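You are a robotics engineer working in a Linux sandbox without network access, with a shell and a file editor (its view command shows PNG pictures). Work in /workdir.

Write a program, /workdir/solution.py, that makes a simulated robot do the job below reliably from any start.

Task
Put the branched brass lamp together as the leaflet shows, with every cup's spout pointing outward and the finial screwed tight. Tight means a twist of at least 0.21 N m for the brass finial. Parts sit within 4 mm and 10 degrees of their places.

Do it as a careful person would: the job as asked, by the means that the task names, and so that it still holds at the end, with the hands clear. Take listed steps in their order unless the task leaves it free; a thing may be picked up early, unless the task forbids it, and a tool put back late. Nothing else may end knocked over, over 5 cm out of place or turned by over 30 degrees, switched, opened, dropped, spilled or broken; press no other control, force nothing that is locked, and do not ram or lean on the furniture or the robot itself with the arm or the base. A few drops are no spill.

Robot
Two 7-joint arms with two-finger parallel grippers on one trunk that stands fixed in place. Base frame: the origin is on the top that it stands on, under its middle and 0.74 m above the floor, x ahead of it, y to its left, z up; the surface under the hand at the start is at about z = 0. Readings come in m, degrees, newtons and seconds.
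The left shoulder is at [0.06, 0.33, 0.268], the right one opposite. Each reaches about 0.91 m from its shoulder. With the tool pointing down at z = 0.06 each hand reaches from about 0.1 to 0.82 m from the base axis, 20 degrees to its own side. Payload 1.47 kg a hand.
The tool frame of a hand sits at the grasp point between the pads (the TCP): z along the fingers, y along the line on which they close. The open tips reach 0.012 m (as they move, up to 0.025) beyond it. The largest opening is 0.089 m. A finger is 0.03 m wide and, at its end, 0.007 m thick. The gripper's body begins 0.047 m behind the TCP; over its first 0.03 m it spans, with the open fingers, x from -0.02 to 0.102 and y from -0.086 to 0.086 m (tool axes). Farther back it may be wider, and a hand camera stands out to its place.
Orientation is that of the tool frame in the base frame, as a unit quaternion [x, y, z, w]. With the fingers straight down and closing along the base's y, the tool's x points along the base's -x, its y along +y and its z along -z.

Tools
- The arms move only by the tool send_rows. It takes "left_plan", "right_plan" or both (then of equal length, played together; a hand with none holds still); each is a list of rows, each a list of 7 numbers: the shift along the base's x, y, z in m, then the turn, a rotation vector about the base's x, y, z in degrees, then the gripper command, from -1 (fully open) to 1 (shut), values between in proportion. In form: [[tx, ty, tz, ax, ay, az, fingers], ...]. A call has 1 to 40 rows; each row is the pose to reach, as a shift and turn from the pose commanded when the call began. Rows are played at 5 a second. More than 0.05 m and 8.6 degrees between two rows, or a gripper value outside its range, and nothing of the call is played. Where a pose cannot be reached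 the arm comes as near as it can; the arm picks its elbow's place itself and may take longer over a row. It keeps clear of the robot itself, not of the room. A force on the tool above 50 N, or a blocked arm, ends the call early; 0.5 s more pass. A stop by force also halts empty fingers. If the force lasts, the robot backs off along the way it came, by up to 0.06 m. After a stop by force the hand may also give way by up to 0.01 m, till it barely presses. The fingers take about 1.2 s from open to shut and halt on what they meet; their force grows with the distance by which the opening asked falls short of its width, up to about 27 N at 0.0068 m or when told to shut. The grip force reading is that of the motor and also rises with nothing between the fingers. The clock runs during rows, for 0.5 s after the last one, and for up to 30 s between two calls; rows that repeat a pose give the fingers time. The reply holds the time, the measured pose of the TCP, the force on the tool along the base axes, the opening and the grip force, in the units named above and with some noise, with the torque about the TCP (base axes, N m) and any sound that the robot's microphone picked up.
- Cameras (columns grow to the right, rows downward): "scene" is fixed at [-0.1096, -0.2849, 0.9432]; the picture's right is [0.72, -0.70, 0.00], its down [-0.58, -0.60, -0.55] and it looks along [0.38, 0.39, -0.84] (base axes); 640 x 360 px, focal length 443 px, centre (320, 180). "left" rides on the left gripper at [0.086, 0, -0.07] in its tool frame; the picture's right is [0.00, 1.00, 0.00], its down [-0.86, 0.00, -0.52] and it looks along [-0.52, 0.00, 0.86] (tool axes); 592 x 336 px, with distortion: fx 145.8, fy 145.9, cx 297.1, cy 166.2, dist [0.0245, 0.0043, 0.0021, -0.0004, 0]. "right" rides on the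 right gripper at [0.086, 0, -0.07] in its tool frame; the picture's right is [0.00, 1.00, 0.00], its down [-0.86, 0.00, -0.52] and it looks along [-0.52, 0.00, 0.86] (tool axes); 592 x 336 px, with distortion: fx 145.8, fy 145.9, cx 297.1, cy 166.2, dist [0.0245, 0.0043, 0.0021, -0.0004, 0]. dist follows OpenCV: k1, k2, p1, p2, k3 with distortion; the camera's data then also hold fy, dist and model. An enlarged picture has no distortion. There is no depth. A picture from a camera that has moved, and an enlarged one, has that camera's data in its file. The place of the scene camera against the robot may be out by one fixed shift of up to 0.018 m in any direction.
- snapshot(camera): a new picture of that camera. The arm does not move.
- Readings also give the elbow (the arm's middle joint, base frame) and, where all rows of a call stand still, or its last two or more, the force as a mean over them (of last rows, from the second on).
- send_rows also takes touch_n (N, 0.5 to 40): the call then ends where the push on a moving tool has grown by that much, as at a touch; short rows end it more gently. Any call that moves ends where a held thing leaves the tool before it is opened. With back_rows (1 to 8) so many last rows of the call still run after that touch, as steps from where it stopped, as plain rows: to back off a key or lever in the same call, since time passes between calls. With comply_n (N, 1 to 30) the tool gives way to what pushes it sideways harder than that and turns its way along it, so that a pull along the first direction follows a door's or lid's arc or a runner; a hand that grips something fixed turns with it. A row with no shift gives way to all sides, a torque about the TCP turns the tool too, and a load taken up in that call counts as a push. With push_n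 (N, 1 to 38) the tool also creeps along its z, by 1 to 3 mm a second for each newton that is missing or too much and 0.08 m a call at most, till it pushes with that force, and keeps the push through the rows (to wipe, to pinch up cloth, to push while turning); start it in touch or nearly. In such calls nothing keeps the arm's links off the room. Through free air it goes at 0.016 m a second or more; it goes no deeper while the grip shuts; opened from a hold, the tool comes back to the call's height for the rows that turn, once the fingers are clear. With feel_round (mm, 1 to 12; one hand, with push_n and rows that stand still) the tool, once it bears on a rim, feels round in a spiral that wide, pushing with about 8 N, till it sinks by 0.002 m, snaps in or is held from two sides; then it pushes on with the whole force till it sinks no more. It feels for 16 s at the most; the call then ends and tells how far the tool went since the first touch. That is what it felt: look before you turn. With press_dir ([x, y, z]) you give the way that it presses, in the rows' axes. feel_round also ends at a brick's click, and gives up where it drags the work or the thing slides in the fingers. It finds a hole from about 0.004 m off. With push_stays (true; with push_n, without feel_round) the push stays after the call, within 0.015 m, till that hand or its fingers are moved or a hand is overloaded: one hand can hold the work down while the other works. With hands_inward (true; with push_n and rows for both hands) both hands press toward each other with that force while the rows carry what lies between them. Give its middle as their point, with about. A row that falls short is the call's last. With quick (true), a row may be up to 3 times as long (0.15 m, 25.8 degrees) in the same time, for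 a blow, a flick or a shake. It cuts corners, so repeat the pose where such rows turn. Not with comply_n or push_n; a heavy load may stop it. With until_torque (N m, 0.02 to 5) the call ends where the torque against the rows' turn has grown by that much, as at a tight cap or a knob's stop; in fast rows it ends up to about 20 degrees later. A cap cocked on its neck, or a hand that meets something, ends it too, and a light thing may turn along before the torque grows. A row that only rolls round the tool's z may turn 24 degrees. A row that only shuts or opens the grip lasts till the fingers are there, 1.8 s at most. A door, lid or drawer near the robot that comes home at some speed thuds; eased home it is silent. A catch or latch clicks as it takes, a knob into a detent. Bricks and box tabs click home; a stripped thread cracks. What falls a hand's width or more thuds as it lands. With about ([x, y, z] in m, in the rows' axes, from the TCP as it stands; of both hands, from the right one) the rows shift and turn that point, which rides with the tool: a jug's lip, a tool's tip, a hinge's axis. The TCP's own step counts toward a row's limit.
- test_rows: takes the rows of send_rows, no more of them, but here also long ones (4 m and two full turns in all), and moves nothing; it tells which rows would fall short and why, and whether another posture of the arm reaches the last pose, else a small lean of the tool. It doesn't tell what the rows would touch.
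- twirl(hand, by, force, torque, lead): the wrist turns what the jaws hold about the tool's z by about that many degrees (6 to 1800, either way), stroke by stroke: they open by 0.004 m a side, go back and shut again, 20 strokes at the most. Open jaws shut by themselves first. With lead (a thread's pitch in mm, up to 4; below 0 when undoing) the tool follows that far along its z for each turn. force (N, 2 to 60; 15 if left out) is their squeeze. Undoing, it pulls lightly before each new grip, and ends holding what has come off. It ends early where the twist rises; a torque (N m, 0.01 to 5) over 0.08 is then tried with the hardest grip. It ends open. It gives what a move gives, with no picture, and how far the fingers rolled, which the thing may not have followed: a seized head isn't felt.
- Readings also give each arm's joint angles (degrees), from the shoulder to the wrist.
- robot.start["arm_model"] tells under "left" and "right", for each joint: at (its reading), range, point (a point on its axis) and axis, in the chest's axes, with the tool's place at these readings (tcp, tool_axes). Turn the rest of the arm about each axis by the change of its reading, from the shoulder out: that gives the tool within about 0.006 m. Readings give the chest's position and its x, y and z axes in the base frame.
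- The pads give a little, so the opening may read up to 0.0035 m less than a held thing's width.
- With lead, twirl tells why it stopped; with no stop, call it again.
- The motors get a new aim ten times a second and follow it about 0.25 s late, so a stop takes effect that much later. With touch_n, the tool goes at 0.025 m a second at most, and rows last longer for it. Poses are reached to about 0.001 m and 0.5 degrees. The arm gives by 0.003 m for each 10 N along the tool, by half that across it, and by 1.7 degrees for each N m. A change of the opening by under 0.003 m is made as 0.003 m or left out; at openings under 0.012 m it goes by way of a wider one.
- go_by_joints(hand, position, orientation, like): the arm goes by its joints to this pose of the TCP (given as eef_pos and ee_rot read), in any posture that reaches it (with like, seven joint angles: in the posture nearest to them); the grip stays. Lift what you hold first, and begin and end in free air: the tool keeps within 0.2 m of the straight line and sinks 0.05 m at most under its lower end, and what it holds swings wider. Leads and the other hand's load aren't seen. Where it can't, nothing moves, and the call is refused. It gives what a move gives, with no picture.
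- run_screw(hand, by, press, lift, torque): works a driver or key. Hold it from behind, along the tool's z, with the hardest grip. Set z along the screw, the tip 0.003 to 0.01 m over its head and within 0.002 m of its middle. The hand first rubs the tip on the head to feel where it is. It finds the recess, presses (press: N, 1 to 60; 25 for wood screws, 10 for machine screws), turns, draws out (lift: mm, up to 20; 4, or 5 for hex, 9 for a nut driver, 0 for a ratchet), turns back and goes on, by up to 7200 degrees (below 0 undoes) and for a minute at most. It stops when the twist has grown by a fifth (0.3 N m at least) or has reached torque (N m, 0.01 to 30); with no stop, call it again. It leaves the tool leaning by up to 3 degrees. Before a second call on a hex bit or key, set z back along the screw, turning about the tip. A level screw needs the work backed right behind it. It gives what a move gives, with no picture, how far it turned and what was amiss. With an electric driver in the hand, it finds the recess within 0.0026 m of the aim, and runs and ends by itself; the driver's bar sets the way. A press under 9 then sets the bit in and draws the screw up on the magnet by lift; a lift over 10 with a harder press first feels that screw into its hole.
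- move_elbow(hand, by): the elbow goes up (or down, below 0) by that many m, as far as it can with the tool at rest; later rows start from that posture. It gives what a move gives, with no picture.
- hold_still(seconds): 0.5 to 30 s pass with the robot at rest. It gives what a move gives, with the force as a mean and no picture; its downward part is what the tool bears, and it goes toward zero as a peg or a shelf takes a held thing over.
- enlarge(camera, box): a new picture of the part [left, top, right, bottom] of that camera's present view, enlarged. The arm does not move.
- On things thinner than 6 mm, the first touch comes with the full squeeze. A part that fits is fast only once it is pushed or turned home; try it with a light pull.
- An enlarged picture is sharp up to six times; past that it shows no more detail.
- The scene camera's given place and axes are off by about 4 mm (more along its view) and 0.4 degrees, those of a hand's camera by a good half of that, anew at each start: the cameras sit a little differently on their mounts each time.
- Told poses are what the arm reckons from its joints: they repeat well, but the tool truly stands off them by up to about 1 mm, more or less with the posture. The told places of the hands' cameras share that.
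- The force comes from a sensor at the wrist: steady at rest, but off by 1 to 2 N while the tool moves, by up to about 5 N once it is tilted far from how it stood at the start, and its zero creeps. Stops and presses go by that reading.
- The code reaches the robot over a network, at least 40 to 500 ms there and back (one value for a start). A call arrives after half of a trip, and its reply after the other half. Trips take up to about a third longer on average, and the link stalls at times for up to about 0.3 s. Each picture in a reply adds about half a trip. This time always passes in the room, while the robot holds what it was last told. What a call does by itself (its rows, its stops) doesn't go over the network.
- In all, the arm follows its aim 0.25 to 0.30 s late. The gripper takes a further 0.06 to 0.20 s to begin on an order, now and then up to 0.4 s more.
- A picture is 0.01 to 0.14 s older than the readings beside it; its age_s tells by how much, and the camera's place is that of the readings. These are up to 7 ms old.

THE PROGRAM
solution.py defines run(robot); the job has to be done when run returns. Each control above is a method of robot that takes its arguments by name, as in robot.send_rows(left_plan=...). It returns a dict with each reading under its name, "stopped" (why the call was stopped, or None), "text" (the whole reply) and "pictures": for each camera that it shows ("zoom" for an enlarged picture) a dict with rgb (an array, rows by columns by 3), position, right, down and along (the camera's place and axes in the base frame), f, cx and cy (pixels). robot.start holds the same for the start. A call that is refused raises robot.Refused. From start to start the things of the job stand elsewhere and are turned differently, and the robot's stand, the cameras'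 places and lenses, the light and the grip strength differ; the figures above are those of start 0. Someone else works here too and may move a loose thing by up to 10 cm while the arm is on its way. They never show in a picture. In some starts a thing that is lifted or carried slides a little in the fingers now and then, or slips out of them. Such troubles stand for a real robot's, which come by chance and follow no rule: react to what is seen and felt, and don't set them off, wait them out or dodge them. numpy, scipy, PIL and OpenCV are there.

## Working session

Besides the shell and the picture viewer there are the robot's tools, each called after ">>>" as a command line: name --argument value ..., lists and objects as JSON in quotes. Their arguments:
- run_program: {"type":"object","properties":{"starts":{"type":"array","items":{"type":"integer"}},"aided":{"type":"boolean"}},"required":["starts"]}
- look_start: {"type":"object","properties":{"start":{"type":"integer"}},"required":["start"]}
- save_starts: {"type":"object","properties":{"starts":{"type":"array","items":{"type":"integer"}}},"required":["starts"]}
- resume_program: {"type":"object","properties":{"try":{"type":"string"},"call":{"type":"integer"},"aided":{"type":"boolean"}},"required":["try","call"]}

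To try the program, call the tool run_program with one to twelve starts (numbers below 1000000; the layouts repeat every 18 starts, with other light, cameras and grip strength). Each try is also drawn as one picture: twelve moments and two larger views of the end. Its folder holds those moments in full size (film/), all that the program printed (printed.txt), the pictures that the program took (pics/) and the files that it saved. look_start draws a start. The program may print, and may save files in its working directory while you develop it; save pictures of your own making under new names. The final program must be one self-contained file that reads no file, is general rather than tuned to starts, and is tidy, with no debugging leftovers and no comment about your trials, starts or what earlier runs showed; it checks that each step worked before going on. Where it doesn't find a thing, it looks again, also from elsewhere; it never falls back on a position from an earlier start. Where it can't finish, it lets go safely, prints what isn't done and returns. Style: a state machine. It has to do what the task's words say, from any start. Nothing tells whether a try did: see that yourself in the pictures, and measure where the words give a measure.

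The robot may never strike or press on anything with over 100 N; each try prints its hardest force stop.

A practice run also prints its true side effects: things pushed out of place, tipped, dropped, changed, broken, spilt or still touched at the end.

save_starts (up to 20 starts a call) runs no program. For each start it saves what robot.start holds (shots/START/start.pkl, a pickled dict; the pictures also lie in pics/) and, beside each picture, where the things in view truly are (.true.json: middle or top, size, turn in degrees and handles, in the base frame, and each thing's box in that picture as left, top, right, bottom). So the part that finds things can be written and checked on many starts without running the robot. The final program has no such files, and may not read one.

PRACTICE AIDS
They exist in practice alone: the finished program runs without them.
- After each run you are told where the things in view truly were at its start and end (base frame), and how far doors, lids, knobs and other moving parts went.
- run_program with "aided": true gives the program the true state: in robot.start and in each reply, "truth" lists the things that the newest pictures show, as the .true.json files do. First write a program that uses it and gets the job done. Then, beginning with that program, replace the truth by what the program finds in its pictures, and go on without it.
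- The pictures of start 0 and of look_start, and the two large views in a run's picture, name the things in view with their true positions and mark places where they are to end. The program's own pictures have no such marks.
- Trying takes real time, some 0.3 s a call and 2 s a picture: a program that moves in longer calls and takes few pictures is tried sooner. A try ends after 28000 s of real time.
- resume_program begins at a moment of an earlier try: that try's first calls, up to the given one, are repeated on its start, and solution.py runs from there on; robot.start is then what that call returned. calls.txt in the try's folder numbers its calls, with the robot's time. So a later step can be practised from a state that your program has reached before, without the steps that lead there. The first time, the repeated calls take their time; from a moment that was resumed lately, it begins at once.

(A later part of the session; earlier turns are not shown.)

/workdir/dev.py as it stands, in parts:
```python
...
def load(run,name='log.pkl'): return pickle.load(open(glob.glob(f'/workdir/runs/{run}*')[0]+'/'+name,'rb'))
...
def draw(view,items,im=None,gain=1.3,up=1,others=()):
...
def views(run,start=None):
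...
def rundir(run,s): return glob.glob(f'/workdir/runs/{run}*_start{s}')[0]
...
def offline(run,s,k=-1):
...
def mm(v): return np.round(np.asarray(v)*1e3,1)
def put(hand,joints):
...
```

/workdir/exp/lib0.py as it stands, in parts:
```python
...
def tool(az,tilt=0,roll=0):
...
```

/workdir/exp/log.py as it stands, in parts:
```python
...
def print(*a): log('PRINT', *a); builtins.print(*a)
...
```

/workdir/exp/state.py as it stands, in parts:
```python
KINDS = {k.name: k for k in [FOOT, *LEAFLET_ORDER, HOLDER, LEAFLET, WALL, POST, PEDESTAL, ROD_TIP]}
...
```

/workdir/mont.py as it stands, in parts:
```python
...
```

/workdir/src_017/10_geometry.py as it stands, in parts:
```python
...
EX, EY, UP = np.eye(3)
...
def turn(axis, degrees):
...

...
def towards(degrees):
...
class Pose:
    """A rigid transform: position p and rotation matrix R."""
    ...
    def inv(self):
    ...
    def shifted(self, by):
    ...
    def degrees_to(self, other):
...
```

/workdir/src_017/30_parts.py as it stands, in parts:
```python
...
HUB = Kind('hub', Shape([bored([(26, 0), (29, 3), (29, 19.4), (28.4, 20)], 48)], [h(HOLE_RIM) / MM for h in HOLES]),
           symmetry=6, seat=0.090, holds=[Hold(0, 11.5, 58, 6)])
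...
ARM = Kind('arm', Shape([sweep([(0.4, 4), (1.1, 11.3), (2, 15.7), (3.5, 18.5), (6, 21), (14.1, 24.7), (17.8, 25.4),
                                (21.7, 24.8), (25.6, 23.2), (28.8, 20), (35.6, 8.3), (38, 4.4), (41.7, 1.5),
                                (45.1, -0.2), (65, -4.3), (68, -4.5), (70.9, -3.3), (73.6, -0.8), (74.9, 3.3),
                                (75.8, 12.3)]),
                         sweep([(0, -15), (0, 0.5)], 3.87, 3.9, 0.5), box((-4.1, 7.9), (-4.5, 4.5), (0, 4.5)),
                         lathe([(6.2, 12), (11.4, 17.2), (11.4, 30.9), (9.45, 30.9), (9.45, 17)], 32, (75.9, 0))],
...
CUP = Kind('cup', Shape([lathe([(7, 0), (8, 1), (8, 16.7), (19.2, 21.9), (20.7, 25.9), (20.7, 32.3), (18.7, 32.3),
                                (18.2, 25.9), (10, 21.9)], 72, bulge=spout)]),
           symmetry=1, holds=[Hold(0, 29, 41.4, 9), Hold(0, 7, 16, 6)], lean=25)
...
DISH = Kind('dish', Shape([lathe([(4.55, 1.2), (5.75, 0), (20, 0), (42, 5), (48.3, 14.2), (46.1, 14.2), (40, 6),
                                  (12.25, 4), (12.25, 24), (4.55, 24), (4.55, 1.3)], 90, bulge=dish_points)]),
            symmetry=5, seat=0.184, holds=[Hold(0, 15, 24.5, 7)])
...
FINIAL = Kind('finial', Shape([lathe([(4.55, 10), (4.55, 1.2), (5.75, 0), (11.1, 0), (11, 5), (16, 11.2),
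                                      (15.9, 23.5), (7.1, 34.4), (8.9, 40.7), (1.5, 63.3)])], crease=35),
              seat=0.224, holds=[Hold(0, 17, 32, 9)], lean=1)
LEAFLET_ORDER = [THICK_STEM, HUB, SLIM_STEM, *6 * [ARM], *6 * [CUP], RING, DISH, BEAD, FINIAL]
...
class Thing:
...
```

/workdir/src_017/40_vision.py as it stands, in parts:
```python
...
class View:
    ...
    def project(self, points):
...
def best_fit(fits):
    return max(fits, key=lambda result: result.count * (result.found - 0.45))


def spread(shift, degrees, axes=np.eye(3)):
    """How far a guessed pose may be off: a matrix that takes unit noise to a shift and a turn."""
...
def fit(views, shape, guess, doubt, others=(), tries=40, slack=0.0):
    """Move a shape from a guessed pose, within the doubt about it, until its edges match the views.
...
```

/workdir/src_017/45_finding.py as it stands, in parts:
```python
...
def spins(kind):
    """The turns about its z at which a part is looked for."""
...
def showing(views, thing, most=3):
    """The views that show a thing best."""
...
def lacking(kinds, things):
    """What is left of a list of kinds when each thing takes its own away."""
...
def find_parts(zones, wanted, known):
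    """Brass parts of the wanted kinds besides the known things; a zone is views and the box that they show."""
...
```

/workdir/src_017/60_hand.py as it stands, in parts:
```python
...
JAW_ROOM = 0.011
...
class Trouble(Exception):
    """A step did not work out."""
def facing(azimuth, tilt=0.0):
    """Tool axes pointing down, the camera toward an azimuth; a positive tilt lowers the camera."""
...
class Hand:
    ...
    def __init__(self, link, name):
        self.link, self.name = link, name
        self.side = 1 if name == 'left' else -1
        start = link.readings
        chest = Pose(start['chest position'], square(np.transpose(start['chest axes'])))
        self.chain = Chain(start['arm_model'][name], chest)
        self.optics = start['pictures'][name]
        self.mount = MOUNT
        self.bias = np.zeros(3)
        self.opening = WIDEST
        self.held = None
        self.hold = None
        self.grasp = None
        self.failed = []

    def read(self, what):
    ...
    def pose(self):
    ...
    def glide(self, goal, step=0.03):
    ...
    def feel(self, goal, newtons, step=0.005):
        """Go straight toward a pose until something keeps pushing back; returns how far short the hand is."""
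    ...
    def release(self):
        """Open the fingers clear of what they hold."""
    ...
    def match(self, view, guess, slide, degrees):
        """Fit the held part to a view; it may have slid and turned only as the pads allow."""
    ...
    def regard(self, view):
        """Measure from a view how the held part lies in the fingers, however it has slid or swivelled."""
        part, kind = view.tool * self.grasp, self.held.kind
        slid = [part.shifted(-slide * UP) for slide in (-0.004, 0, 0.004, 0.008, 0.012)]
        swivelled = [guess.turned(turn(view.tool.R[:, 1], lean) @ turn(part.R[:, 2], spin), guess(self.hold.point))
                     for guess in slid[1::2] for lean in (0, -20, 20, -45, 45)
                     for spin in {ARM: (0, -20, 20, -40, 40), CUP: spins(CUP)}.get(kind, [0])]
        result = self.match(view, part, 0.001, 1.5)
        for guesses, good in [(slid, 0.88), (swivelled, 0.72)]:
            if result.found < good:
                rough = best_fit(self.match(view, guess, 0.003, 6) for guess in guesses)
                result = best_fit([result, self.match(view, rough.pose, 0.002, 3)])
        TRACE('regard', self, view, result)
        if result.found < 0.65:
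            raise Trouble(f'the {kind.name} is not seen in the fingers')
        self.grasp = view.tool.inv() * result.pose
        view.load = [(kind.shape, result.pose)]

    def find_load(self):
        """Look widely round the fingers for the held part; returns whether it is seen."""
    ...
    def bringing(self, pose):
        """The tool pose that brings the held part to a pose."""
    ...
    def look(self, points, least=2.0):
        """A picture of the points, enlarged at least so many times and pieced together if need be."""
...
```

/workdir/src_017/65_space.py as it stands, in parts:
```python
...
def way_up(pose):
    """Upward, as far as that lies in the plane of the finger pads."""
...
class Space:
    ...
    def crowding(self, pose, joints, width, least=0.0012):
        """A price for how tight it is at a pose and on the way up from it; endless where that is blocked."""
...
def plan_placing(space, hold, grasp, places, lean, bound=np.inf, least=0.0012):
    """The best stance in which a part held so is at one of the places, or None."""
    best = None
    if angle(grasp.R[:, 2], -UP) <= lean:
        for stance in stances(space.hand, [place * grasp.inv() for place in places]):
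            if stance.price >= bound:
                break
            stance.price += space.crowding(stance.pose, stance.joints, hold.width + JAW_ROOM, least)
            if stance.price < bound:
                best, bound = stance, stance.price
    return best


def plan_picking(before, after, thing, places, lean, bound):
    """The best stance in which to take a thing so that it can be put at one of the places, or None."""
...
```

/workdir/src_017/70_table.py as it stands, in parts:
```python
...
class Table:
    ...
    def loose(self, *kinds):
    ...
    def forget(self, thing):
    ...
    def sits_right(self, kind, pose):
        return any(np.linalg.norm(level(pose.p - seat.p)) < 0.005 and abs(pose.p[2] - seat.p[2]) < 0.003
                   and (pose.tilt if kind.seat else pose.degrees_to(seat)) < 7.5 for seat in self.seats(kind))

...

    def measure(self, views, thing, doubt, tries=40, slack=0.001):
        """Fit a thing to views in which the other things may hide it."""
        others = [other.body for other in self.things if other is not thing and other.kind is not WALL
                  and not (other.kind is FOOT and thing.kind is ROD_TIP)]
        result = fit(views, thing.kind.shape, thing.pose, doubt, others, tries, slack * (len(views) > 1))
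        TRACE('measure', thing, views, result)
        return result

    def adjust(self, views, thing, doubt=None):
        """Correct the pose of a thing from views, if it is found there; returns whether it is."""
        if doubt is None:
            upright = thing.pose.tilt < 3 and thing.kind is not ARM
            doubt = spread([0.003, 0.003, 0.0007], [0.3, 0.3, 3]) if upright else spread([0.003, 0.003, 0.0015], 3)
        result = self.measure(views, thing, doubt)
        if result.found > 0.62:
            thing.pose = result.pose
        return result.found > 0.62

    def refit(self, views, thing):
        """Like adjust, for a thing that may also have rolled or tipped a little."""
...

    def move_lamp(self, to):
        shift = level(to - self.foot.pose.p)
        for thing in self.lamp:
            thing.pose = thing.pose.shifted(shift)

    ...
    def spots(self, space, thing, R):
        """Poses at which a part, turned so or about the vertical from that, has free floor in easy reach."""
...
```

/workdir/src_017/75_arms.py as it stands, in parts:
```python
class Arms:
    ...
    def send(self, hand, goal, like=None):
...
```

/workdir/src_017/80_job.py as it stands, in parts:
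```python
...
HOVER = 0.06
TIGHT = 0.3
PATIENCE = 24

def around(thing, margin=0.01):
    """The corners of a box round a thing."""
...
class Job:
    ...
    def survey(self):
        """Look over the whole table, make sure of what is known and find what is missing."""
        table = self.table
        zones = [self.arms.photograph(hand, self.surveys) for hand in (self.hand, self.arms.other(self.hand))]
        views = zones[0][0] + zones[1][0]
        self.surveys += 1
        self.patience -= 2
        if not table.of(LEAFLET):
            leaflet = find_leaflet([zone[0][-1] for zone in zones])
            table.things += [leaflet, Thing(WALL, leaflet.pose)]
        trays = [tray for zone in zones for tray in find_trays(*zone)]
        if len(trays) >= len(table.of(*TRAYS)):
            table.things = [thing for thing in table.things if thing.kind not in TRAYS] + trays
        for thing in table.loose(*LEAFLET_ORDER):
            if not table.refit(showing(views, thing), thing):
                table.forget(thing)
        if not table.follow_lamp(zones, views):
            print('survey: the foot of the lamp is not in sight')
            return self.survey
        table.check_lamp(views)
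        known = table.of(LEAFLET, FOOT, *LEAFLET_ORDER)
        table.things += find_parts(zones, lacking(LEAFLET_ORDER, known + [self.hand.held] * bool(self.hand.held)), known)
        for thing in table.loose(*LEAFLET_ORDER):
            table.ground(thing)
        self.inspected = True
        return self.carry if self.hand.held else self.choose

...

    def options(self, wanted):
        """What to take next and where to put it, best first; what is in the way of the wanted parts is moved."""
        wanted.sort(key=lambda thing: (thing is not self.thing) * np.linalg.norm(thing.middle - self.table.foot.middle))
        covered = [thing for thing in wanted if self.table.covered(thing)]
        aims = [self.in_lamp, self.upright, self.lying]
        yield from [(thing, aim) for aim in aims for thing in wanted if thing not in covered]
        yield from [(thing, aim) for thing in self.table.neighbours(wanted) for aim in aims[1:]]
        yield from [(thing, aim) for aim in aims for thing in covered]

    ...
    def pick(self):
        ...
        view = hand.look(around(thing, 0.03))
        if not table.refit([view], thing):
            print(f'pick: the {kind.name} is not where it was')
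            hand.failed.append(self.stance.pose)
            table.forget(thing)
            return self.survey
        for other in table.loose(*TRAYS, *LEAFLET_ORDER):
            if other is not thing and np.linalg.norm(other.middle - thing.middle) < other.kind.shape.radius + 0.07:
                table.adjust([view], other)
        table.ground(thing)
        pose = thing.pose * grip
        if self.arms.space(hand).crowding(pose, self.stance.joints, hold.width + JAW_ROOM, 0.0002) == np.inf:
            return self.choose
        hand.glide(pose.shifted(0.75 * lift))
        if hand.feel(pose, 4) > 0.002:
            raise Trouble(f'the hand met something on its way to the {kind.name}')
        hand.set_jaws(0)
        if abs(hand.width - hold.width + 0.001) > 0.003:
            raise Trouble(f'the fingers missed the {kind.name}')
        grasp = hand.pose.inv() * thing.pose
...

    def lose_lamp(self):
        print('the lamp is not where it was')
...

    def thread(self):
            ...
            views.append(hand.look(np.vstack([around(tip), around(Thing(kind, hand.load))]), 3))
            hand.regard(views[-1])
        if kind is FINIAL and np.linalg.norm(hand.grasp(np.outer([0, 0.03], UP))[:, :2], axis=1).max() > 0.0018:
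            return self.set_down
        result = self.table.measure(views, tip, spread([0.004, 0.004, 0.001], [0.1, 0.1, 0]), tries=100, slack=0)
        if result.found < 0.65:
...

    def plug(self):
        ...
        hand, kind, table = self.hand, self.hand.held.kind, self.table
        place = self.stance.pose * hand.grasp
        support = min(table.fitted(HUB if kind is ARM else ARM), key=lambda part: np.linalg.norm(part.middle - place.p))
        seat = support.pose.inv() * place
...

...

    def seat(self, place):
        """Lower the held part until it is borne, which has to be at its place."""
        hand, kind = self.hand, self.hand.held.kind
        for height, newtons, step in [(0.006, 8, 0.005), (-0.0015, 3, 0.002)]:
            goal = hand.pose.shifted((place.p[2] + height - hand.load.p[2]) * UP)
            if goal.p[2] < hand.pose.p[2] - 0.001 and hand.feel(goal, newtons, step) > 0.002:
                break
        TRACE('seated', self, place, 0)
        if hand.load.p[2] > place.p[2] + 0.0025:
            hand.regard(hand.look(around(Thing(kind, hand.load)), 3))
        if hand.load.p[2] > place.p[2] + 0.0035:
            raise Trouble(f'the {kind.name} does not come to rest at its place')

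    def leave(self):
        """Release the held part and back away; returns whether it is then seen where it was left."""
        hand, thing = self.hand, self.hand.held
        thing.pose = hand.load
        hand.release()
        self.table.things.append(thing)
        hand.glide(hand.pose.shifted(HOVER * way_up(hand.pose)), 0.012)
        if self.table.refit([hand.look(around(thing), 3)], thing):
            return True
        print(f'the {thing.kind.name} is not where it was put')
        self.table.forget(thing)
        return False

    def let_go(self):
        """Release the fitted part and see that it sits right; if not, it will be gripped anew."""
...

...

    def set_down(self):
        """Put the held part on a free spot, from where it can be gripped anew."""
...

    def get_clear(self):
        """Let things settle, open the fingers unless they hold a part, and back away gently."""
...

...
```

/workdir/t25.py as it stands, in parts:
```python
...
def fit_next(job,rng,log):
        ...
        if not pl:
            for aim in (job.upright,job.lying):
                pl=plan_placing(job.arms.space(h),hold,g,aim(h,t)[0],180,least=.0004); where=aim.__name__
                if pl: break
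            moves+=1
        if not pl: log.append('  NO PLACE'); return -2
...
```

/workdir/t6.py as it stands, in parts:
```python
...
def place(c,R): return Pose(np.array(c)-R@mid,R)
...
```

View /workdir/m0.png

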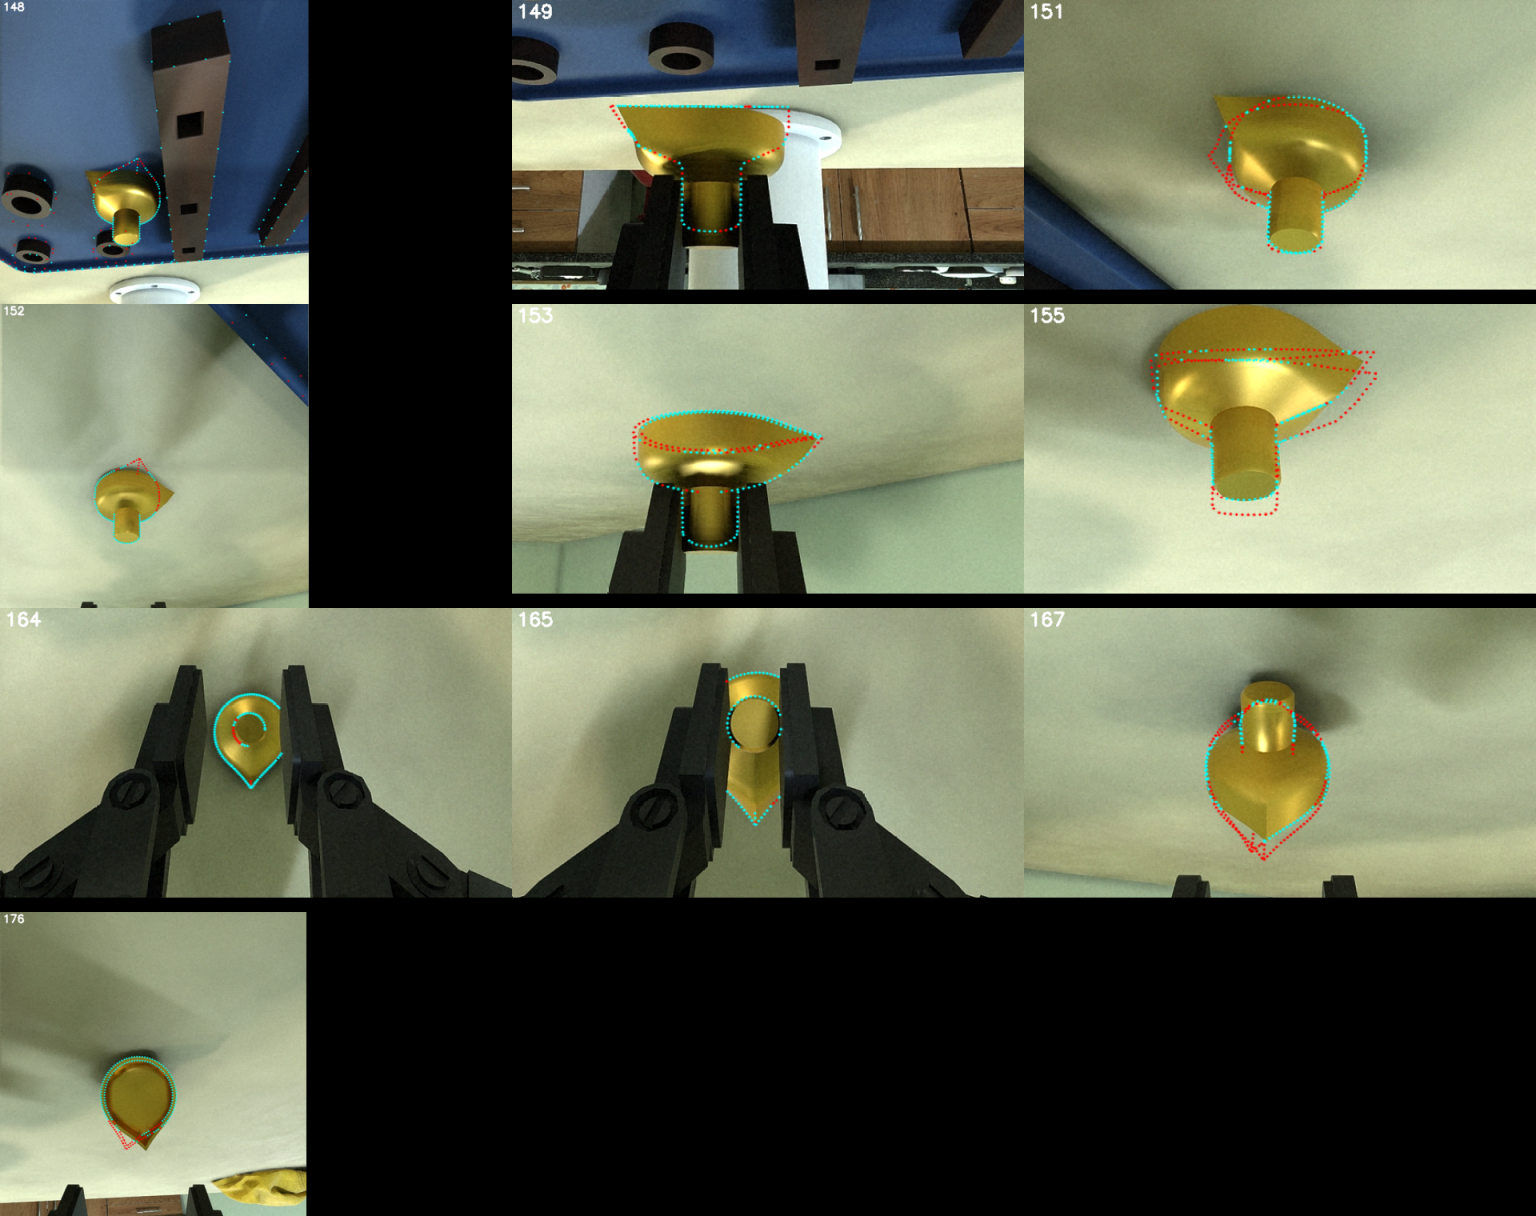

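```bash
cd /workdir; cat t24.py; python3 - <<'E'
import re
def sub(f,a,b,n=1):
    s=open(f).read(); assert s.count(a)>=1,(f,a); open(f,'w').write(s.replace(a,b) if n==0 else s.replace(a,b,n))
sub('src/40_vision.py',"return max(fits, key=lambda result: result.count * (result.found - 0.45))","return max(fits, key=lambda result: result.found - 1.5 / np.sqrt(result.count + 1))")
sub('src/70_table.py','''    def measure(self, views, thing, doubt, tries=40, slack=0.001):
        """Fit a thing to views in which the other things may hide it."""''','''    def measure(self, views, thing, doubt, guess=None, tries=40, slack=0.001):
        """Fit a thing to views in which the other things may hide it."""''')
sub('src/70_table.py',"result = fit(views, thing.kind.shape, thing.pose, doubt, others, tries,","result = fit(views, thing.kind.shape, guess or thing.pose, doubt, others, tries,")
s=open('src/70_table.py').read()
a=s.index('    def adjust('); b=s.index('    def move_lamp')
s=s[:a]+'''    def refit(self, views, thing, loosely=True):
        """Correct the pose of a thing, which may also have rolled, tipped or spun; returns whether it is found."""
        upright = thing.pose.tilt < 3 and thing.kind is not ARM
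        tight = spread([0.003, 0.003, 0.0007], [0.3, 0.3, 3]) if upright else spread([0.003, 0.003, 0.0015], 3)
        result = self.measure(views, thing, tight)
        if loosely and result.found < 0.88 and thing.kind in (CUP, HUB, DISH):
            doubt = np.c_[tight[:, :5], tight[:, 5]] + spread(0, [0, 0, 9], result.pose.R)
            result = best_fit([result] + [self.measure(views, thing, doubt, result.pose * Pose(R=turn(UP, spin)), 16)
                                          for spin in spins(thing.kind)])
        if loosely and result.found < 0.75:
            result = best_fit([result, self.measure(views, thing, spread([0.004, 0.004, 0.003], 8))])
        if result.found > 0.62:
            thing.pose = result.pose
        return result.found > 0.62

'''.replace("np.c_[tight[:, :5], tight[:, 5]] + ","tight + ")+s[b:]
open('src/70_table.py','w').write(s)
sub('src/80_job.py',"table.adjust([view], other)","table.refit([view], other, loosely=False)")
E
cat > t27.py <<'E'
exec(open('dev.py').read())
def state_before(run,s,n):
    V=views(run,s); st=pickle.load(open(rundir(run,s)+'/states.pkl','rb')); return V,st
import re
def case(run,s,call,ns,kind=CUP):
    V=views(run,s); st=pickle.load(open(rundir(run,s)+'/states.pkl','rb'))
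    k=max(i for i,(c,d) in enumerate(st) if c<=call); job,_=offline(run,s,k); T=job.table
    ims=[]
    for t in T.loose(kind):
        vs=showing([V[n] for n in ns],t) if len(ns)>1 else [V[ns[0]]]
        old=t.pose; t0=time.time(); ok=T.refit(vs,t); dt=time.time()-t0; r=T.measure(vs,t,spread(.0003,.3))
        print(run,s,ns,ok,'found %.2f n %d'%(r.found,r.count),mm(t.middle),'tilt %.0f'%t.pose.tilt,'moved',mm(t.middle-old(kind.shape.middle)),round(old.degrees_to(t.pose)),'%.1fs'%dt)
        v=vs[0]; c=v.project(t.middle)[0].astype(int); up=2 if len(ns)>1 else 1
        im=cv2.copyMakeBorder(draw(v,[t.body],up=up),300,300,300,300,0); ims.append(im[up*c[1]+170:up*c[1]+430,up*c[0]+170:up*c[0]+430])
    return ims
def held(run,s,n,true=None):
    V=views(run,s); v=V[n]; job,_=offline(run,s,1); h=job.hand; k=KINDS[v.info['held'][0]]
    h.held=Thing(k,Pose()); h.grasp=Pose(*v.info['held'][1]); h.hold=min(k.holds,key=lambda o:abs(o.width-v.info['width'])); old=h.grasp
    global TRACE
    R=[]; TRACE=lambda w,*a: R.append(a[2]) if w=='regard' else 0
    t0=time.time()
    try: h.regard(v)
    except Trouble as e: print(e)
    TRACE=lambda *a:0
    print(run,s,n,'found %.2f n %d'%(R[0].found,R[0].count),mm(h.grasp(h.hold.point)),'turn',np.round(Rotation.from_matrix(old.R.T@h.grasp.R).as_rotvec(degrees=True)),'%.1fs'%(time.time()-t0))
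    v.load=[]; return [cv2.resize(draw(v,[(k.shape,R[0].pose)]),(260,260),interpolation=cv2.INTER_AREA)]
if __name__=='__main__':
    ims=case('017',3,1074,[148])+case('017',3,1100,[152])+case('017',3,1317,[176])+case('017',3,1074,list(range(140,148)))
    n=len(views('017',8)); ims+=case('017',8,1021,list(range(n-8,n)))
    ims+=held('017',3,149)+held('017',3,153)+held('017',3,177)+held('017',4,74)
    while len(ims)%5: ims.append(ims[0]*0)
    cv2.imwrite('m0.png',np.vstack([np.hstack(ims[i:i+5]) for i in range(0,len(ims),5)]))
E
python3 t27.py
```

```text
from dev import *
import dev
def test(run,s):
    V=views(run,s); job,_=offline(run,s,-1); h=job.hand; last=None; F=[]
    for n,v in enumerate(V):
        if not v.info['held']: last=None; continue
        k=KINDS[v.info['held'][0]]
        old=[Pose(*p) for nm,p in v.info['fits'] if nm==k.name]
        if not old: continue
        h.held=Thing(k,Pose()); g0=h.grasp=last or Pose(*v.info['held'][1]); h.hold=min(k.holds,key=lambda H:abs(H.width-v.info['width']))
        def tr(w,hh,vv,r):
            g=v.tool.inv()*r.pose; go=v.tool.inv()*old[-1]; d=np.linalg.norm(g(k.cloud)-go(k.cloud),axis=1).max(); F.append(r.found)
            if k.symmetry!=1: d=np.linalg.norm(g(np.outer([0,.02],UP))-go(np.outer([0,.02],UP)),axis=1).max()
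            if d>.0008 or r.found<.85: print(s,n,k.name,'found %.2f n %d'%(r.found,r.count),mm(g(h.hold.point)),'old',mm(go(h.hold.point)),'was',mm(g0(h.hold.point)),np.round(Rotation.from_matrix(g.R@go.R.T).as_rotvec(degrees=True),1),mm(d))
        dev.TRACE=tr
        try: h.regard(v); last=h.grasp
        except Trouble as e: print('   ',e)
    print(s,len(F),np.percentile(F,[0,10,50]))
for s in (0,5,7,11,12,15): test('016',s)
017 3 [148] True found 0.98 n 127 [ 276.7 -308.7   20. ] tilt 179 moved [-2.9  3.9 -1.1] 64 0.2s
017 3 [152] True found 1.00 n 115 [ 373.5 -549.9   15.9] tilt 179 moved [ 9.6 -4.3  0.4] 72 0.3s
017 3 [176] True found 0.99 n 193 [ 443.5 -629.    18.6] tilt 62 moved [ 0.5 -3.3  0.5] 23 0.3s
017 3 [140, 141, 142, 143, 144, 145, 146, 147] True found 0.90 n 182 [ 279.6 -312.5   20.8] tilt 179 moved [ 0.   0.1 -0.2] 1 0.1s
017 8 [128, 129, 130, 131, 132, 133, 134, 135] True found 0.95 n 306 [ 336.3 -152.4   18.7] tilt 82 moved [ 4.8 -6.5 -3.9] 124 0.8s
017 3 149 found 0.98 n 88 [-0.5  0.1 23.2] turn [  1.  -1. -63.] 2.6s
017 3 153 found 0.95 n 88 [ 1.6  0.3 21.9] turn [-0.  0. 74.] 2.7s
017 3 177 found 0.83 n 202 [ 7.1  0.1 14. ] turn [ 2.  1. 13.] 0.2s
017 4 74 found 0.98 n 164 [-11.3  -0.1  21.1] turn [23.  1. -6.] 0.2s
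```

View /workdir/m0.png

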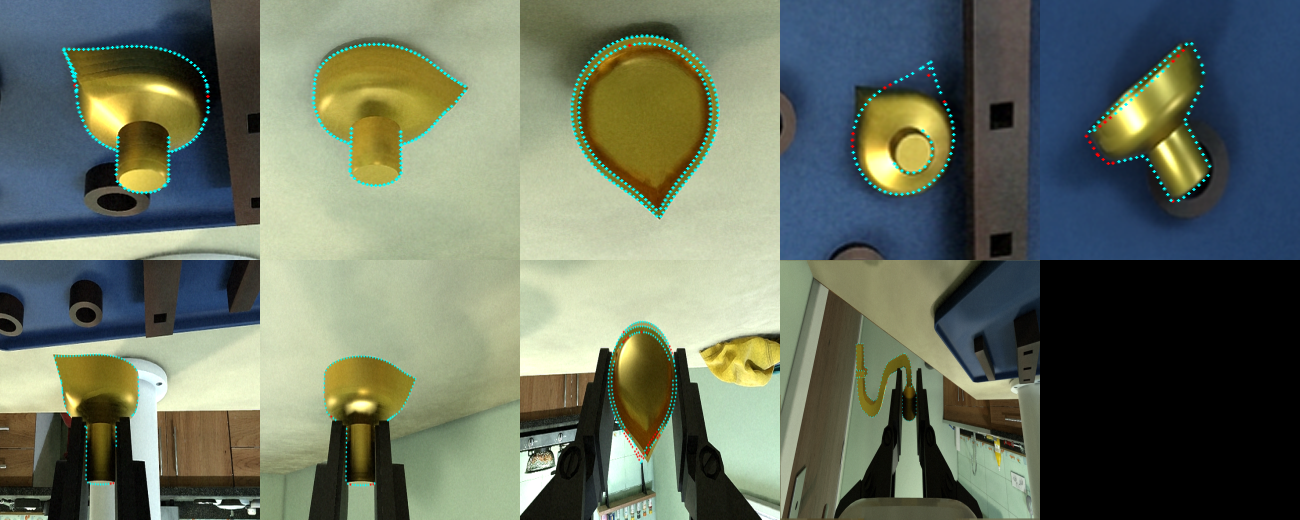

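```bash
cd /workdir; cat > ed.py <<'E'
def sub(f,a,b,n=1):
    import glob
    f=glob.glob('/workdir/src/%s*'%f)[0]
    s=open(f).read(); assert s.count(a)>=1,(f,a); open(f,'w').write(s.replace(a,b) if n==0 else s.replace(a,b,n))
def between(f,a,b,new):
    import glob
    f=glob.glob('/workdir/src/%s*'%f)[0]
    s=open(f).read(); i=s.index(a); j=s.index(b,i) if b else len(s); open(f,'w').write(s[:i]+new+s[j:])
E
python3 - <<'E'
from ed import *
sub('70',"result.found < 0.88 and thing.kind in (CUP, HUB, DISH)","result.found < 0.96 and thing.kind in (CUP, HUB, DISH)")
sub('60',"[(slid, 0.88), (swivelled, 0.72)]","[(slid, 0.88), (swivelled, 0.86)]")
sub('65','''        self.hold = None


def stances''','''        self.hold, self.place = None, None


def stances''')
sub('65','''                best, bound = stance, stance.price
    return best


def plan_picking''','''                stance.place, best, bound = places[stance.number], stance, stance.price
    return best


def plan_picking''')
sub('70','''and abs(pose.p[2] - seat.p[2]) < 0.003''','''and -0.007 < pose.p[2] - seat.p[2] < 0.003''')
sub('80','''        table.things += find_parts(zones, lacking(LEAFLET_ORDER, known + [self.hand.held] * bool(self.hand.held)), known)
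        for thing in table.loose(*LEAFLET_ORDER):
''','''        for thing in find_parts(zones, lacking(LEAFLET_ORDER, known + [self.hand.held] * bool(self.hand.held)), known):
            table.things.append(thing)
            if thing.pose.tilt > 10:
                table.refit(showing(views, thing), thing)
        for thing in table.loose(*LEAFLET_ORDER):
''')
sub('80','''    def options(self, wanted):''','''    def as_it_lies(self, hand, thing):
        return self.table.spots(self.arms.space(hand, thing), thing, thing.pose.R), 180

    def options(self, wanted):''')
sub('80',"aims = [self.in_lamp, self.upright, self.lying]","aims = [self.in_lamp, self.upright, self.lying, self.as_it_lies]")
sub('80','''        if self.arms.space(hand).crowding(pose, self.stance.joints, hold.width + JAW_ROOM, 0.0002) == np.inf:
''','''        price = self.arms.space(hand).crowding(pose, self.stance.joints, hold.width + JAW_ROOM, 0.0002)
        if price == np.inf or pose.degrees_to(self.stance.pose) > 10:
''')
sub('80','''    def lose_lamp(self):''','''    def strayed(self):
        """Whether the held part has moved so far in the fingers that the way to put it down has to be planned anew."""
        planned, needed = self.stance.pose, self.hand.bringing(self.stance.place)
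        strayed = np.linalg.norm(needed.p - planned.p) > 0.004 or needed.degrees_to(planned) > 6
        self.patience -= strayed
        return strayed

    def lose_lamp(self):''')
sub('80','''            hand.regard(views[-1])
        if kind is FINIAL and''','''            hand.regard(views[-1])
        if self.strayed():
            return self.carry
        if kind is FINIAL and''')
sub('80','''        place = self.stance.pose * hand.grasp
        support =''','''        place = self.stance.place
        support =''')
sub('80','''            hand.regard(views[-1])
            doubt =''','''            hand.regard(views[-1])
            if self.strayed():
                return self.carry
            doubt =''')
between('80','    def seat(self, place):','    def let_go(self):','''    def seat(self, place):
        """Lower the held part until it is borne, which has to be at its place."""
        hand, kind = self.hand, self.hand.held.kind
        for height, newtons, step in [(0.006, 8, 0.005), (-0.0015, 3, 0.002), (0.001, 9, 0.002)]:
            above = hand.load.p[2] - place.p[2] - height
            if above > 0.0015:
                hand.feel(hand.pose.shifted(-above * UP), newtons, step)
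        TRACE('seated', self, place, 0)
        if hand.load.p[2] > place.p[2] + 0.0025:
            hand.regard(hand.look(around(Thing(kind, hand.load)), 3))
        if hand.load.p[2] > place.p[2] + 0.0035:
            raise Trouble(f'the {kind.name} does not come to rest at its place')
        hand.held.pose = place

    def leave(self):
        """Release the held part and back away; returns whether it is then seen where it was left."""
        hand, thing = self.hand, self.hand.held
        hand.release()
        self.table.things.append(thing)
        hand.glide(hand.pose.shifted(HOVER * way_up(hand.pose)), 0.012)
        if self.table.refit([hand.look(around(thing), 3)], thing):
            return True
        print(f'the {thing.kind.name} is not where it was put')
        self.table.forget(thing)
        return False

''')
between('80','    def set_down(self):','    def get_clear(self):','''    def rests(self):
        """Lists of places for the held part, best first; the last ones are to topple from, as upright as can be."""
        hand, thing = self.hand, self.hand.held
        thing.pose, space = hand.load, self.arms.space(hand)
        yield from (aim(hand, thing)[0] for aim in (self.upright, self.lying))
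        tools = [turn(towards(way), lean) @ facing(0) for way in range(0, 360, 60) for lean in (20, 35, 50)]
        for R in sorted((tool @ hand.grasp.R for tool in tools), key=lambda R: -R[2, 2]):
            yield self.table.spots(space, thing, R)

    def plan_setting_down(self):
        hand, space = self.hand, self.arms.space(self.hand)
        for places in self.rests():
            stance = plan_placing(space, hand.hold, hand.grasp, places, 180)
            if stance:
                return stance
        raise Trouble(f'there is no free spot for the {hand.held.kind.name}')

    def set_down(self):
        """Put the held part on a free spot, from where it can be gripped anew."""
        hand = self.hand
        for _ in range(3):
            self.stance = self.plan_setting_down()
            self.arms.send(hand, self.stance.pose.shifted(0.05 * UP), self.stance.joints)
            seen = hand.find_load()
            if not self.strayed():
                break
        else:
            raise Trouble(f'the {hand.held.kind.name} keeps moving in the fingers')
        if seen:
            hand.glide(hand.bringing(self.stance.place.shifted(0.01 * UP)))
        hand.feel(hand.bringing(self.stance.place.shifted(-0.004 * UP)), 1.5, 0.002)
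        hand.held.pose = hand.load
        return self.choose if self.leave() else self.survey

''')
sub('80',"PATIENCE = 24","PATIENCE = 40")
s=open('t25.py').read()
a=s.index("            for aim in (job.upright,job.lying):"); b=s.index("            moves+=1")
s=s[:a]+'''            h.held,h.hold,h.grasp=t,hold,g; put(h,st.joints)
            try: pl=job.plan_setting_down(); where='tilt %.0f'%pl.place.tilt
            except Trouble: pl=None
            h.held=None
'''+s[b:]
open('t25.py','w').write(s)
E
python3 t27.py; (OMP_NUM_THREADS=1 python3 t25.py cup 'range(0,40)' > o1.txt 2>&1 &) ; OMP_NUM_THREADS=1 timeout 550 python3 t24.py
```

```text
017 3 [148] True found 0.98 n 127 [ 276.7 -308.7   20. ] tilt 179 moved [-2.9  3.9 -1.1] 64 0.2s
017 3 [152] True found 1.00 n 115 [ 373.5 -549.9   15.9] tilt 179 moved [ 9.6 -4.3  0.4] 72 0.2s
017 3 [176] True found 0.99 n 193 [ 443.5 -629.    18.6] tilt 62 moved [ 0.5 -3.3  0.5] 23 0.3s
017 3 [140, 141, 142, 143, 144, 145, 146, 147] True found 0.90 n 182 [ 279.6 -312.5   20.8] tilt 179 moved [ 0.   0.1 -0.2] 1 0.5s
017 8 [128, 129, 130, 131, 132, 133, 134, 135] True found 0.95 n 306 [ 336.3 -152.4   18.7] tilt 82 moved [ 4.8 -6.5 -3.9] 124 0.6s
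017 3 149 found 0.98 n 88 [-0.5  0.1 23.2] turn [  1.  -1. -63.] 2.3s
017 3 153 found 0.95 n 88 [ 1.6  0.3 21.9] turn [-0.  0. 74.] 2.3s
017 3 177 found 0.96 n 204 [ 7.2  0.  14.1] turn [ 2.  1. 22.] 3.1s
017 4 74 found 0.98 n 164 [-11.3  -0.1  21.1] turn [23.  1. -6.] 0.2s
0 44 arm found 0.92 n 100 [ 9.1  0.  20. ] old [ 8.9 -0.1 19.1] was [ 8.6  0.  19.5] [-1.4  7.2  0.3] 7.7
0 64 [0.8973 0.9199 0.9475]
5 61 arm found 0.95 n 168 [-8.8 -0.3 19.5] old [-9.4 -0.3 20.5] was [-8.3 -0.3 19.2] [1.  1.4 0.7] 1.8
5 67 [0.8986 0.9241 0.9565]
7 49 [0.8807 0.9144 0.9609]
11 26 [0.9341 0.9495 0.9774]
12 16 hub found 0.96 n 117 [ 8.4  0.1 14.9] old [ 8.  -0.1 15.9] was [ 8.1  0.  14.9] [-0.4 -0.6  0. ] 1.2
12 17 hub found 0.92 n 117 [ 8.6  0.2 14.8] old [ 7.7  0.1 18.3] was [ 8.4  0.1 14.9] [-0.3 -3.6 -0.2] 4.1
12 18 hub found 0.90 n 117 [ 8.5  0.2 14.7] old [ 7.7  0.1 18.3] was [ 8.6  0.2 14.8] [-0.1 -3.6 -0. ] 4.1
12 27 [0.8956 0.9068 0.9365]
15 41 arm found 0.93 n 188 [11.1 -0.3 26.4] old [10.8 -0.5 33.3] was [ 8.5  0.  19.4] [ 5.7  6.5 -0.3] 9.4
15 43 arm found 0.95 n 188 [11.3 -0.4 25.8] old [10.9 -0.7 31.9] was [11.1 -0.3 26.4] [ 5.   4.9 -0.2] 8.0
15 44 arm found 0.95 n 188 [11.5 -0.3 25.6] old [ 9.7  0.  28.5] was [11.3 -0.4 25.8] [ 1.2 -1.3  0.4] 3.9
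15 48 arm found 0.90 n 185 [11.   0.1 25.2] old [10.4 -0.3 28.6] was [11.7 -0.3 25.5] [-6.7 58.7 -1.9] 45.4
15 49 arm found 0.93 n 185 [11.1  0.1 25.1] old [ 9.5  0.2 27.3] was [11.   0.1 25.2] [-29.4   7.6 -68.6] 103.6
15 128 cup found 0.94 n 201 [-0.6 -0.2 15.7] old [-1.  -0.2 16.1] was [-0.3 -0.  15.4] [0.6 0.4 0.8] 1.1
15 76 [0.861  0.8933 0.9422]
```

```bash
cd /workdir; grep -E '^ *[0-9]+\.[0-9] #' runs/016_start12/log.txt | cut -c1-200 | grep -E 'hub|seated|entry|PRINT' | sed -n '3,24p'; cat > t20.py <<'E'
exec(open('dev.py').read())
V=views('016',12); job,_=offline('016',12,-1); h=job.hand; ims=[]
h.held=Thing(HUB,Pose()); h.hold=HUB.holds[0]
g0=Pose(*V[15].info['held'][1])
for n in (15,16,17,18):
    v=V[n]; 
    if not v.info['held']: continue
    rs=[h.match(v,(v.tool*g0).shifted(-d*UP),.001,1.5) for d in (0,.002,.004,.006,.008)]
    print(n,[(round(r.found,2),r.count,mm((v.tool.inv()*r.pose)(h.hold.point))[2]) for r in rs])
    v.load=[]
    ims.append(np.hstack([cv2.resize(draw(v,[(HUB.shape,r.pose)]),(592,336)) for r in (rs[0],rs[2])]))
cv2.imwrite('m0.png',np.vstack(ims[:3]))
E
python3 t20.py; cat o1.txt
```

```text
 173.2 #126    entry off [ 0.1  0.  -2.2] [ 0.2  0.  -0. ] short 3.8 F [ 0.1  0.  -3.3] M [-0.05 -0.01  0.01]
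 195.2 #130    seated off [-0.1 -0.6  0.4] [-0.3  0.   0.1] short 0.0 F [ 0.1  0.  -2.9] M [-0.06  0.    0.03]
 199.1 #134 STATE pick left hub 2 cpu 4.2 price 4.7 lean 40 az -59 q [ 15.  23.  -3. 125. -30.  65. -26.] at [431.4 354.5  14.5] tilt 0 hold 0
 215.4 #141    fit hub [15] found 0.98 n 250 [431.1 353.   14.7] moved [-0.3 -1.5  0.2] [ 0.1  0.1 -0.1]
 226.0 #146    regard hub 16 found 0.91 n 94 grip [ 8.  -0.1 15.9] moved [-0.1 -0.1  1. ] [ 0.3  0.7 -0. ] w 57.9
 226.0 #146 STATE carry left hub 2 cpu 0.6 
 233.4 #149 STATE thread left hub 2 cpu 0.2 price 1.6 lean 41 az 0 q [ 30.  20.   1. 112.  20.  84.  23.]
 235.0 #152    regard hub 17 found 0.91 n 116 grip [ 7.7  0.1 18.3] moved [-0.2  0.2  2.4] [-0.1  2.6  0.3] w 57.9
 238.3 #155    regard hub 18 found 0.91 n 116 grip [ 7.7  0.1 18.3] moved [ 0.  0. -0.] [-0.3 -0.  -0.1] w 57.9
 246.3 #159    entry off [-0.4 -0.1 -3.5] [-0.1  0.   0. ] short 2.5 F [ 0.4  0.7 -3.8] M [-0.07  0.07  0.07]
 247.8 #160    seated off [ -0.6  -0.1 142.3] [-0.1  0.   0. ] short 0.0 F [ 0.6  0.6 -3.8] M [-0.06  0.1   0.06]
 247.8 #160 PRINT thread: the hub does not come to rest at its place
 247.8 #160 STATE recover left hub 2 cpu 0.2 
 253.3 #168    regard hub 19 found 0.93 n 118 grip [ 8.6  0.2 14.6] moved [ 0.9  0.1 -3.6] [-21.6  -4.2 -24.9] w 57.9
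 253.3 #168 STATE carry left hub 2 cpu 0.7 
 261.3 #170 STATE thread left hub 2 cpu 0.2 price 2.5 lean 39 az -33 q [ 40.  24.   0. 105.   5.  90.   6.]
 263.0 #173    regard hub 20 found 0.92 n 118 grip [ 8.5  0.3 14.8] moved [-0.1  0.1  0.1] [0.9 0.2 0.9] w 57.9
 266.1 #176    regard hub 21 found 0.94 n 117 grip [ 8.5  0.3 14.8] moved [ 0. -0.  0.] [-0.3 -0.2  0.1] w 57.9
 272.6 #179    entry off [ 0.3  0.  -5.6] [-0.2  0.1  0.1] short 0.4 F [ 0.2  0.3 -3.4] M [-0.03  0.02  0.04]
 282.5 #182    seated off [-0.3  0.1  0.4] [-0.2  0.1  0.1] short 0.0 F [ 0.2  0.5 -3.4] M [-0.06  0.01  0.06]
 282.5 #182 STATE let_go left hub 2 cpu 0.2 
 286.3 #186    fit hub [22] found 0.61 n 225 [334.3  62.5 100.1] moved [-0.6  0.2 -0.2] [ 0.2 -0.2  1.7]Traceback (most recent call last):
  File "/workdir/t20.py", line 4, in <module>
    g0=Pose(*V[15].info['held'][1])
             ~~~~~~~~~~~~~~~~~~^^^
TypeError: 'NoneType' object is not subscriptable
```

View /workdir/m0.png

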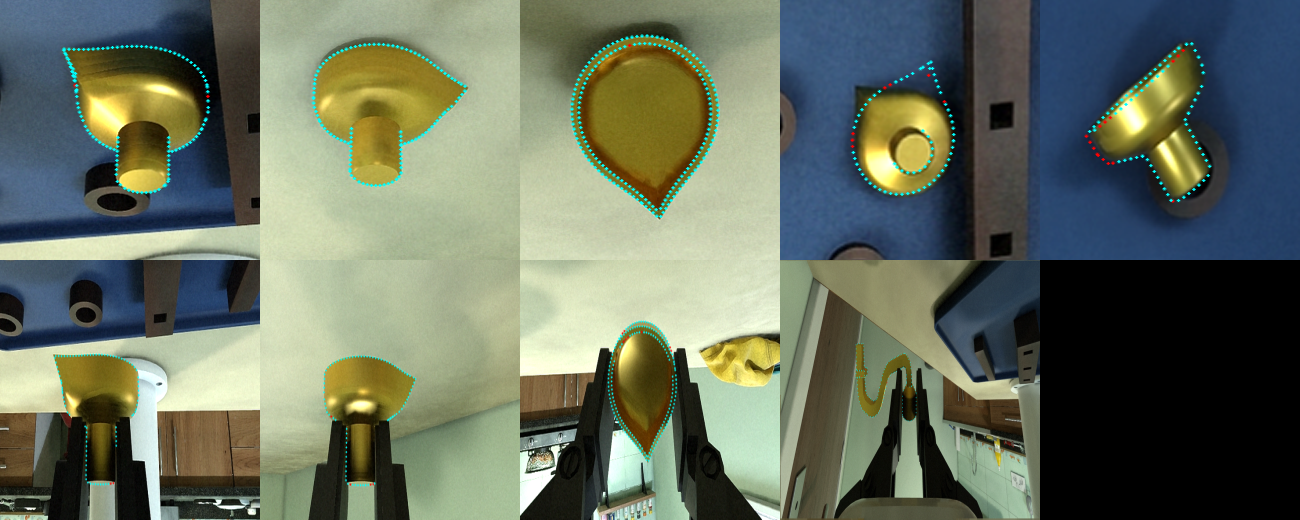

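```bash
cd /workdir; (OMP_NUM_THREADS=1 python3 t25.py arm 'range(0,50)' > o2.txt 2>&1 &) ; sleep 420; cut -c1-220 o1.txt; cut -c1-220 o2.txt
```

```text
seed 4 [310 152  18] tilt 61 yaw -177 -> -1
  ring       left  22.8s [316 238  13] 0 0 p2.6 lean  30 az   45 q [  4   2   1 152  30  51  25] h0 [11.   0.  21.3] -> tilt 0 [561 330   7] p0.4 lean  30 az   45 q [-10  40   3  94  17  71  29]
  NO WAY
seed 11 [290 232  24] tilt 80 yaw -122 -> 4
  ring       left  11.7s [329 262  11] 0 0 p2.9 lean  30 az   30 q [  2   7   1 146  19  55  18] h0 [11.  -0.  21.3] -> tilt 0 [564 394   7] p0.4 lean  30 az   60 q [-19  39   4  96  19  69  33]
  cup        left  10.1s [290 232  24] 80 -122 p4.9 lean  -7 az  -25 q [  1  -6   0 162  50  44 -69] h1 [-11.    0.   22.4] -> tilt 71 [153 -35  14] p0.4 lean   0 az -120 q [ 69  17   2 129  16  50 -62]
  cup        left  12.8s [153 -35  14] 62 147 p4.7 lean   8 az -124 q [ 79  13  -1 136  -5  39 -41] h1 [-11.    0.   22.4] -> tilt 71 [133 -64  16] p0.4 lean   0 az -120 q [ 72  20   2 125  17  51 -58]
  cup        right  2.0s [133 -64  16] 63 153 p3.6 lean -18 az -147 q [  79   10    0  140   -6   61 -135] h0 [-11.   -0.   19.7] -> tilt 0 [ 363 -454   16] p0.5 lean  40 az  -15 q [-19  27   0 117  -3  76  -3]
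  cup        right  0.2s [ 363 -454   16] 1 -59 p0.5 lean  21 az  -29 q [-24   9   0 139   3  53   4] h0 [ 0.  -0.  14.7] -> lamp  p0.1 lean  20 az   15 q [45 31  1 82  9 84 29]
seed 14 [344 331  28] tilt 154 yaw -104 -> 3
  cup        left  17.4s [344 331  28] 154 -104 p0.6 lean  26 az   16 q [ -2   7   0 140   1  59  12] h1 [-0.  -0.  19.1] -> tilt 130 [563 423  16] p1.8 lean  42 az  132 q [-36  43   7  95  39  76  69]
  cup        left  10.4s [563 423  16] 179 2 p0.2 lean   9 az  -13 q [ -8  28  -1 110  -4  50 -19] h1 [ 0.   0.  19.1] -> tilt 121 [574 398  17] p1.0 lean -42 az  -48 q [ -33   42    7   97   41   73 -110]
  cup        left   1.4s [574 398  17] 61 31 p1.7 lean -21 az   95 q [  6  28  -5 115 -27  43 117] h0 [-0.   0.  14.7] -> tilt 0 [574 365  16] p0.5 lean  40 az   75 q [-23  40   6  96  31  71  40]
  cup        left   0.4s [574 365  16] 1 30 p0.3 lean  11 az   60 q [ -9  28   2 111  10  49  46] h0 [-0.   0.  14.7] -> lamp  p0.2 lean  10 az  -90 q [ 59  -9   0 135  -6  62 -28]
seed 16 [300 368  16] tilt 62 yaw 144 -> -1
  NO WAY
seed 27 [155 383  15] tilt 62 yaw -128 -> -1
  NO WAY
seed 31 [271 268  28] tilt 96 yaw -86 -> 3
  cup        left   9.4s [271 268  28] 96 -86 p3.1 lean  16 az   -1 q [  6 -18  -2 168  17  46  -8] h1 [ 8.  -0.  19.1] -> tilt 81 [561 423  13] p0.4 lean  -0 az   -0 q [  0  23  -6 124 -31  36  21]
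  cup        left   6.6s [561 423  13] 62 -92 p3.8 lean   2 az   -1 q [ -6  23  -3 123 -12  35   0] h1 [11.  -0.  22.4] -> tilt 78 [561 504  13] p0.2 lean  17 az   92 q [-25  36   2  97  12  63  61]
  cup        left   0.9s [561 504  13] 62 2 p4.9 lean   7 az   65 q [-35  23   9 126  54  29  -8] h0 [11.   0.  19.7] -> tilt 0 [592 504  17] p1.2 lean -50 az  -75 q [ -44   49    9   87   41   72 -135]
  cup        left   0.5s [592 504  17] 1 -120 p0.5 lean   0 az  -75 q [-18  32   0 104   0  44 -93] h0 [-0.  -0.  14.7] -> lamp  p0.1 lean  -0 az  -60 q [ 52  -1   0 128   0  53  -8]
cup [(-1, 3), (0, 13), (1, 18), (2, 3), (3, 2), (4, 1)]
seed 16 [487 217  30] tilt 172 yaw -71 -> 3
  arm        left   9.2s [487 217  30] 172 -71 p3.7 lean  -0 az -161 q [  14   10   -1  134  -10   41 -140] h3 [-0.  -0.  21.5] -> tilt 130 [570 413   8] p1.0 lean -42 az  -48 q [ -34   35    5  104   41   75 -112]
  arm        left   1.9s [570 413   8] 89 25 p1.2 lean  -1 az  -65 q [ -8  29   0 113  -1  33 -73] h0 [ 0.  -0.  19.5] -> tilt 90 [561 494   8] p0.2 lean  -0 az   60 q [-20  28  -1 114  -5  42  43]
  arm        left   0.7s [561 494   8] 89 150 p3.4 lean  39 az   59 q [-33  53   4  73  16  89  24] h0 [11.  -0.  20.9] -> tilt 7 [590 504  19] p1.1 lean -50 az  -57 q [ -44   52   10   82   43   71 -123]
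  arm        left   0.5s [590 504  19] 5 30 p1.7 lean  19 az  127 q [-31  38   5  96  22  50  85] h0 [-8.  -0.  15.9] -> lamp  p0.2 lean  20 az  -55 q [ 55   6   0 122   0  72   0]
seed 47 [355 116  30] tilt 172 yaw -89 -> 3
  arm        left   7.4s [355 116  30] 172 -89 p6.0 lean  20 az   -2 q [ 20   9   1 138  19  51   6] h3 [-11.   -0.   23.4] -> tilt 112 [568 270   8] p1.2 lean -42 az   18 q [ 28  19  -5 129 -70  53 109]
  arm        left   2.4s [568 270   8] 88 -50 p1.6 lean  -2 az   40 q [  6  28   1 116   4  32  44] h0 [-0.   0.  19.5] -> tilt 90 [567 348   8] p0.2 lean  -0 az  -60 q [  0  24   1 120   4  41 -63]
  arm        left   0.9s [567 348   8] 89 -150 p3.6 lean  39 az  -63 q [ 16  42  -4  93 -23  78 -37] h0 [11.  -0.  20.9] -> tilt 7 [607 359  19] p1.4 lean -50 az  -98 q [ -30   39    7  105   48   66 -148]
  arm        left   0.2s [607 359  19] 5 180 p0.4 lean   9 az   89 q [ -9  22   3 123  16  32  69] h0 [-0.   0.  15.9] -> lamp  p0.1 lean  10 az  -60 q [ 49  14   0 111  -2  65 -10]
arm [(0, 19), (1, 17), (2, 12), (3, 2)]
```

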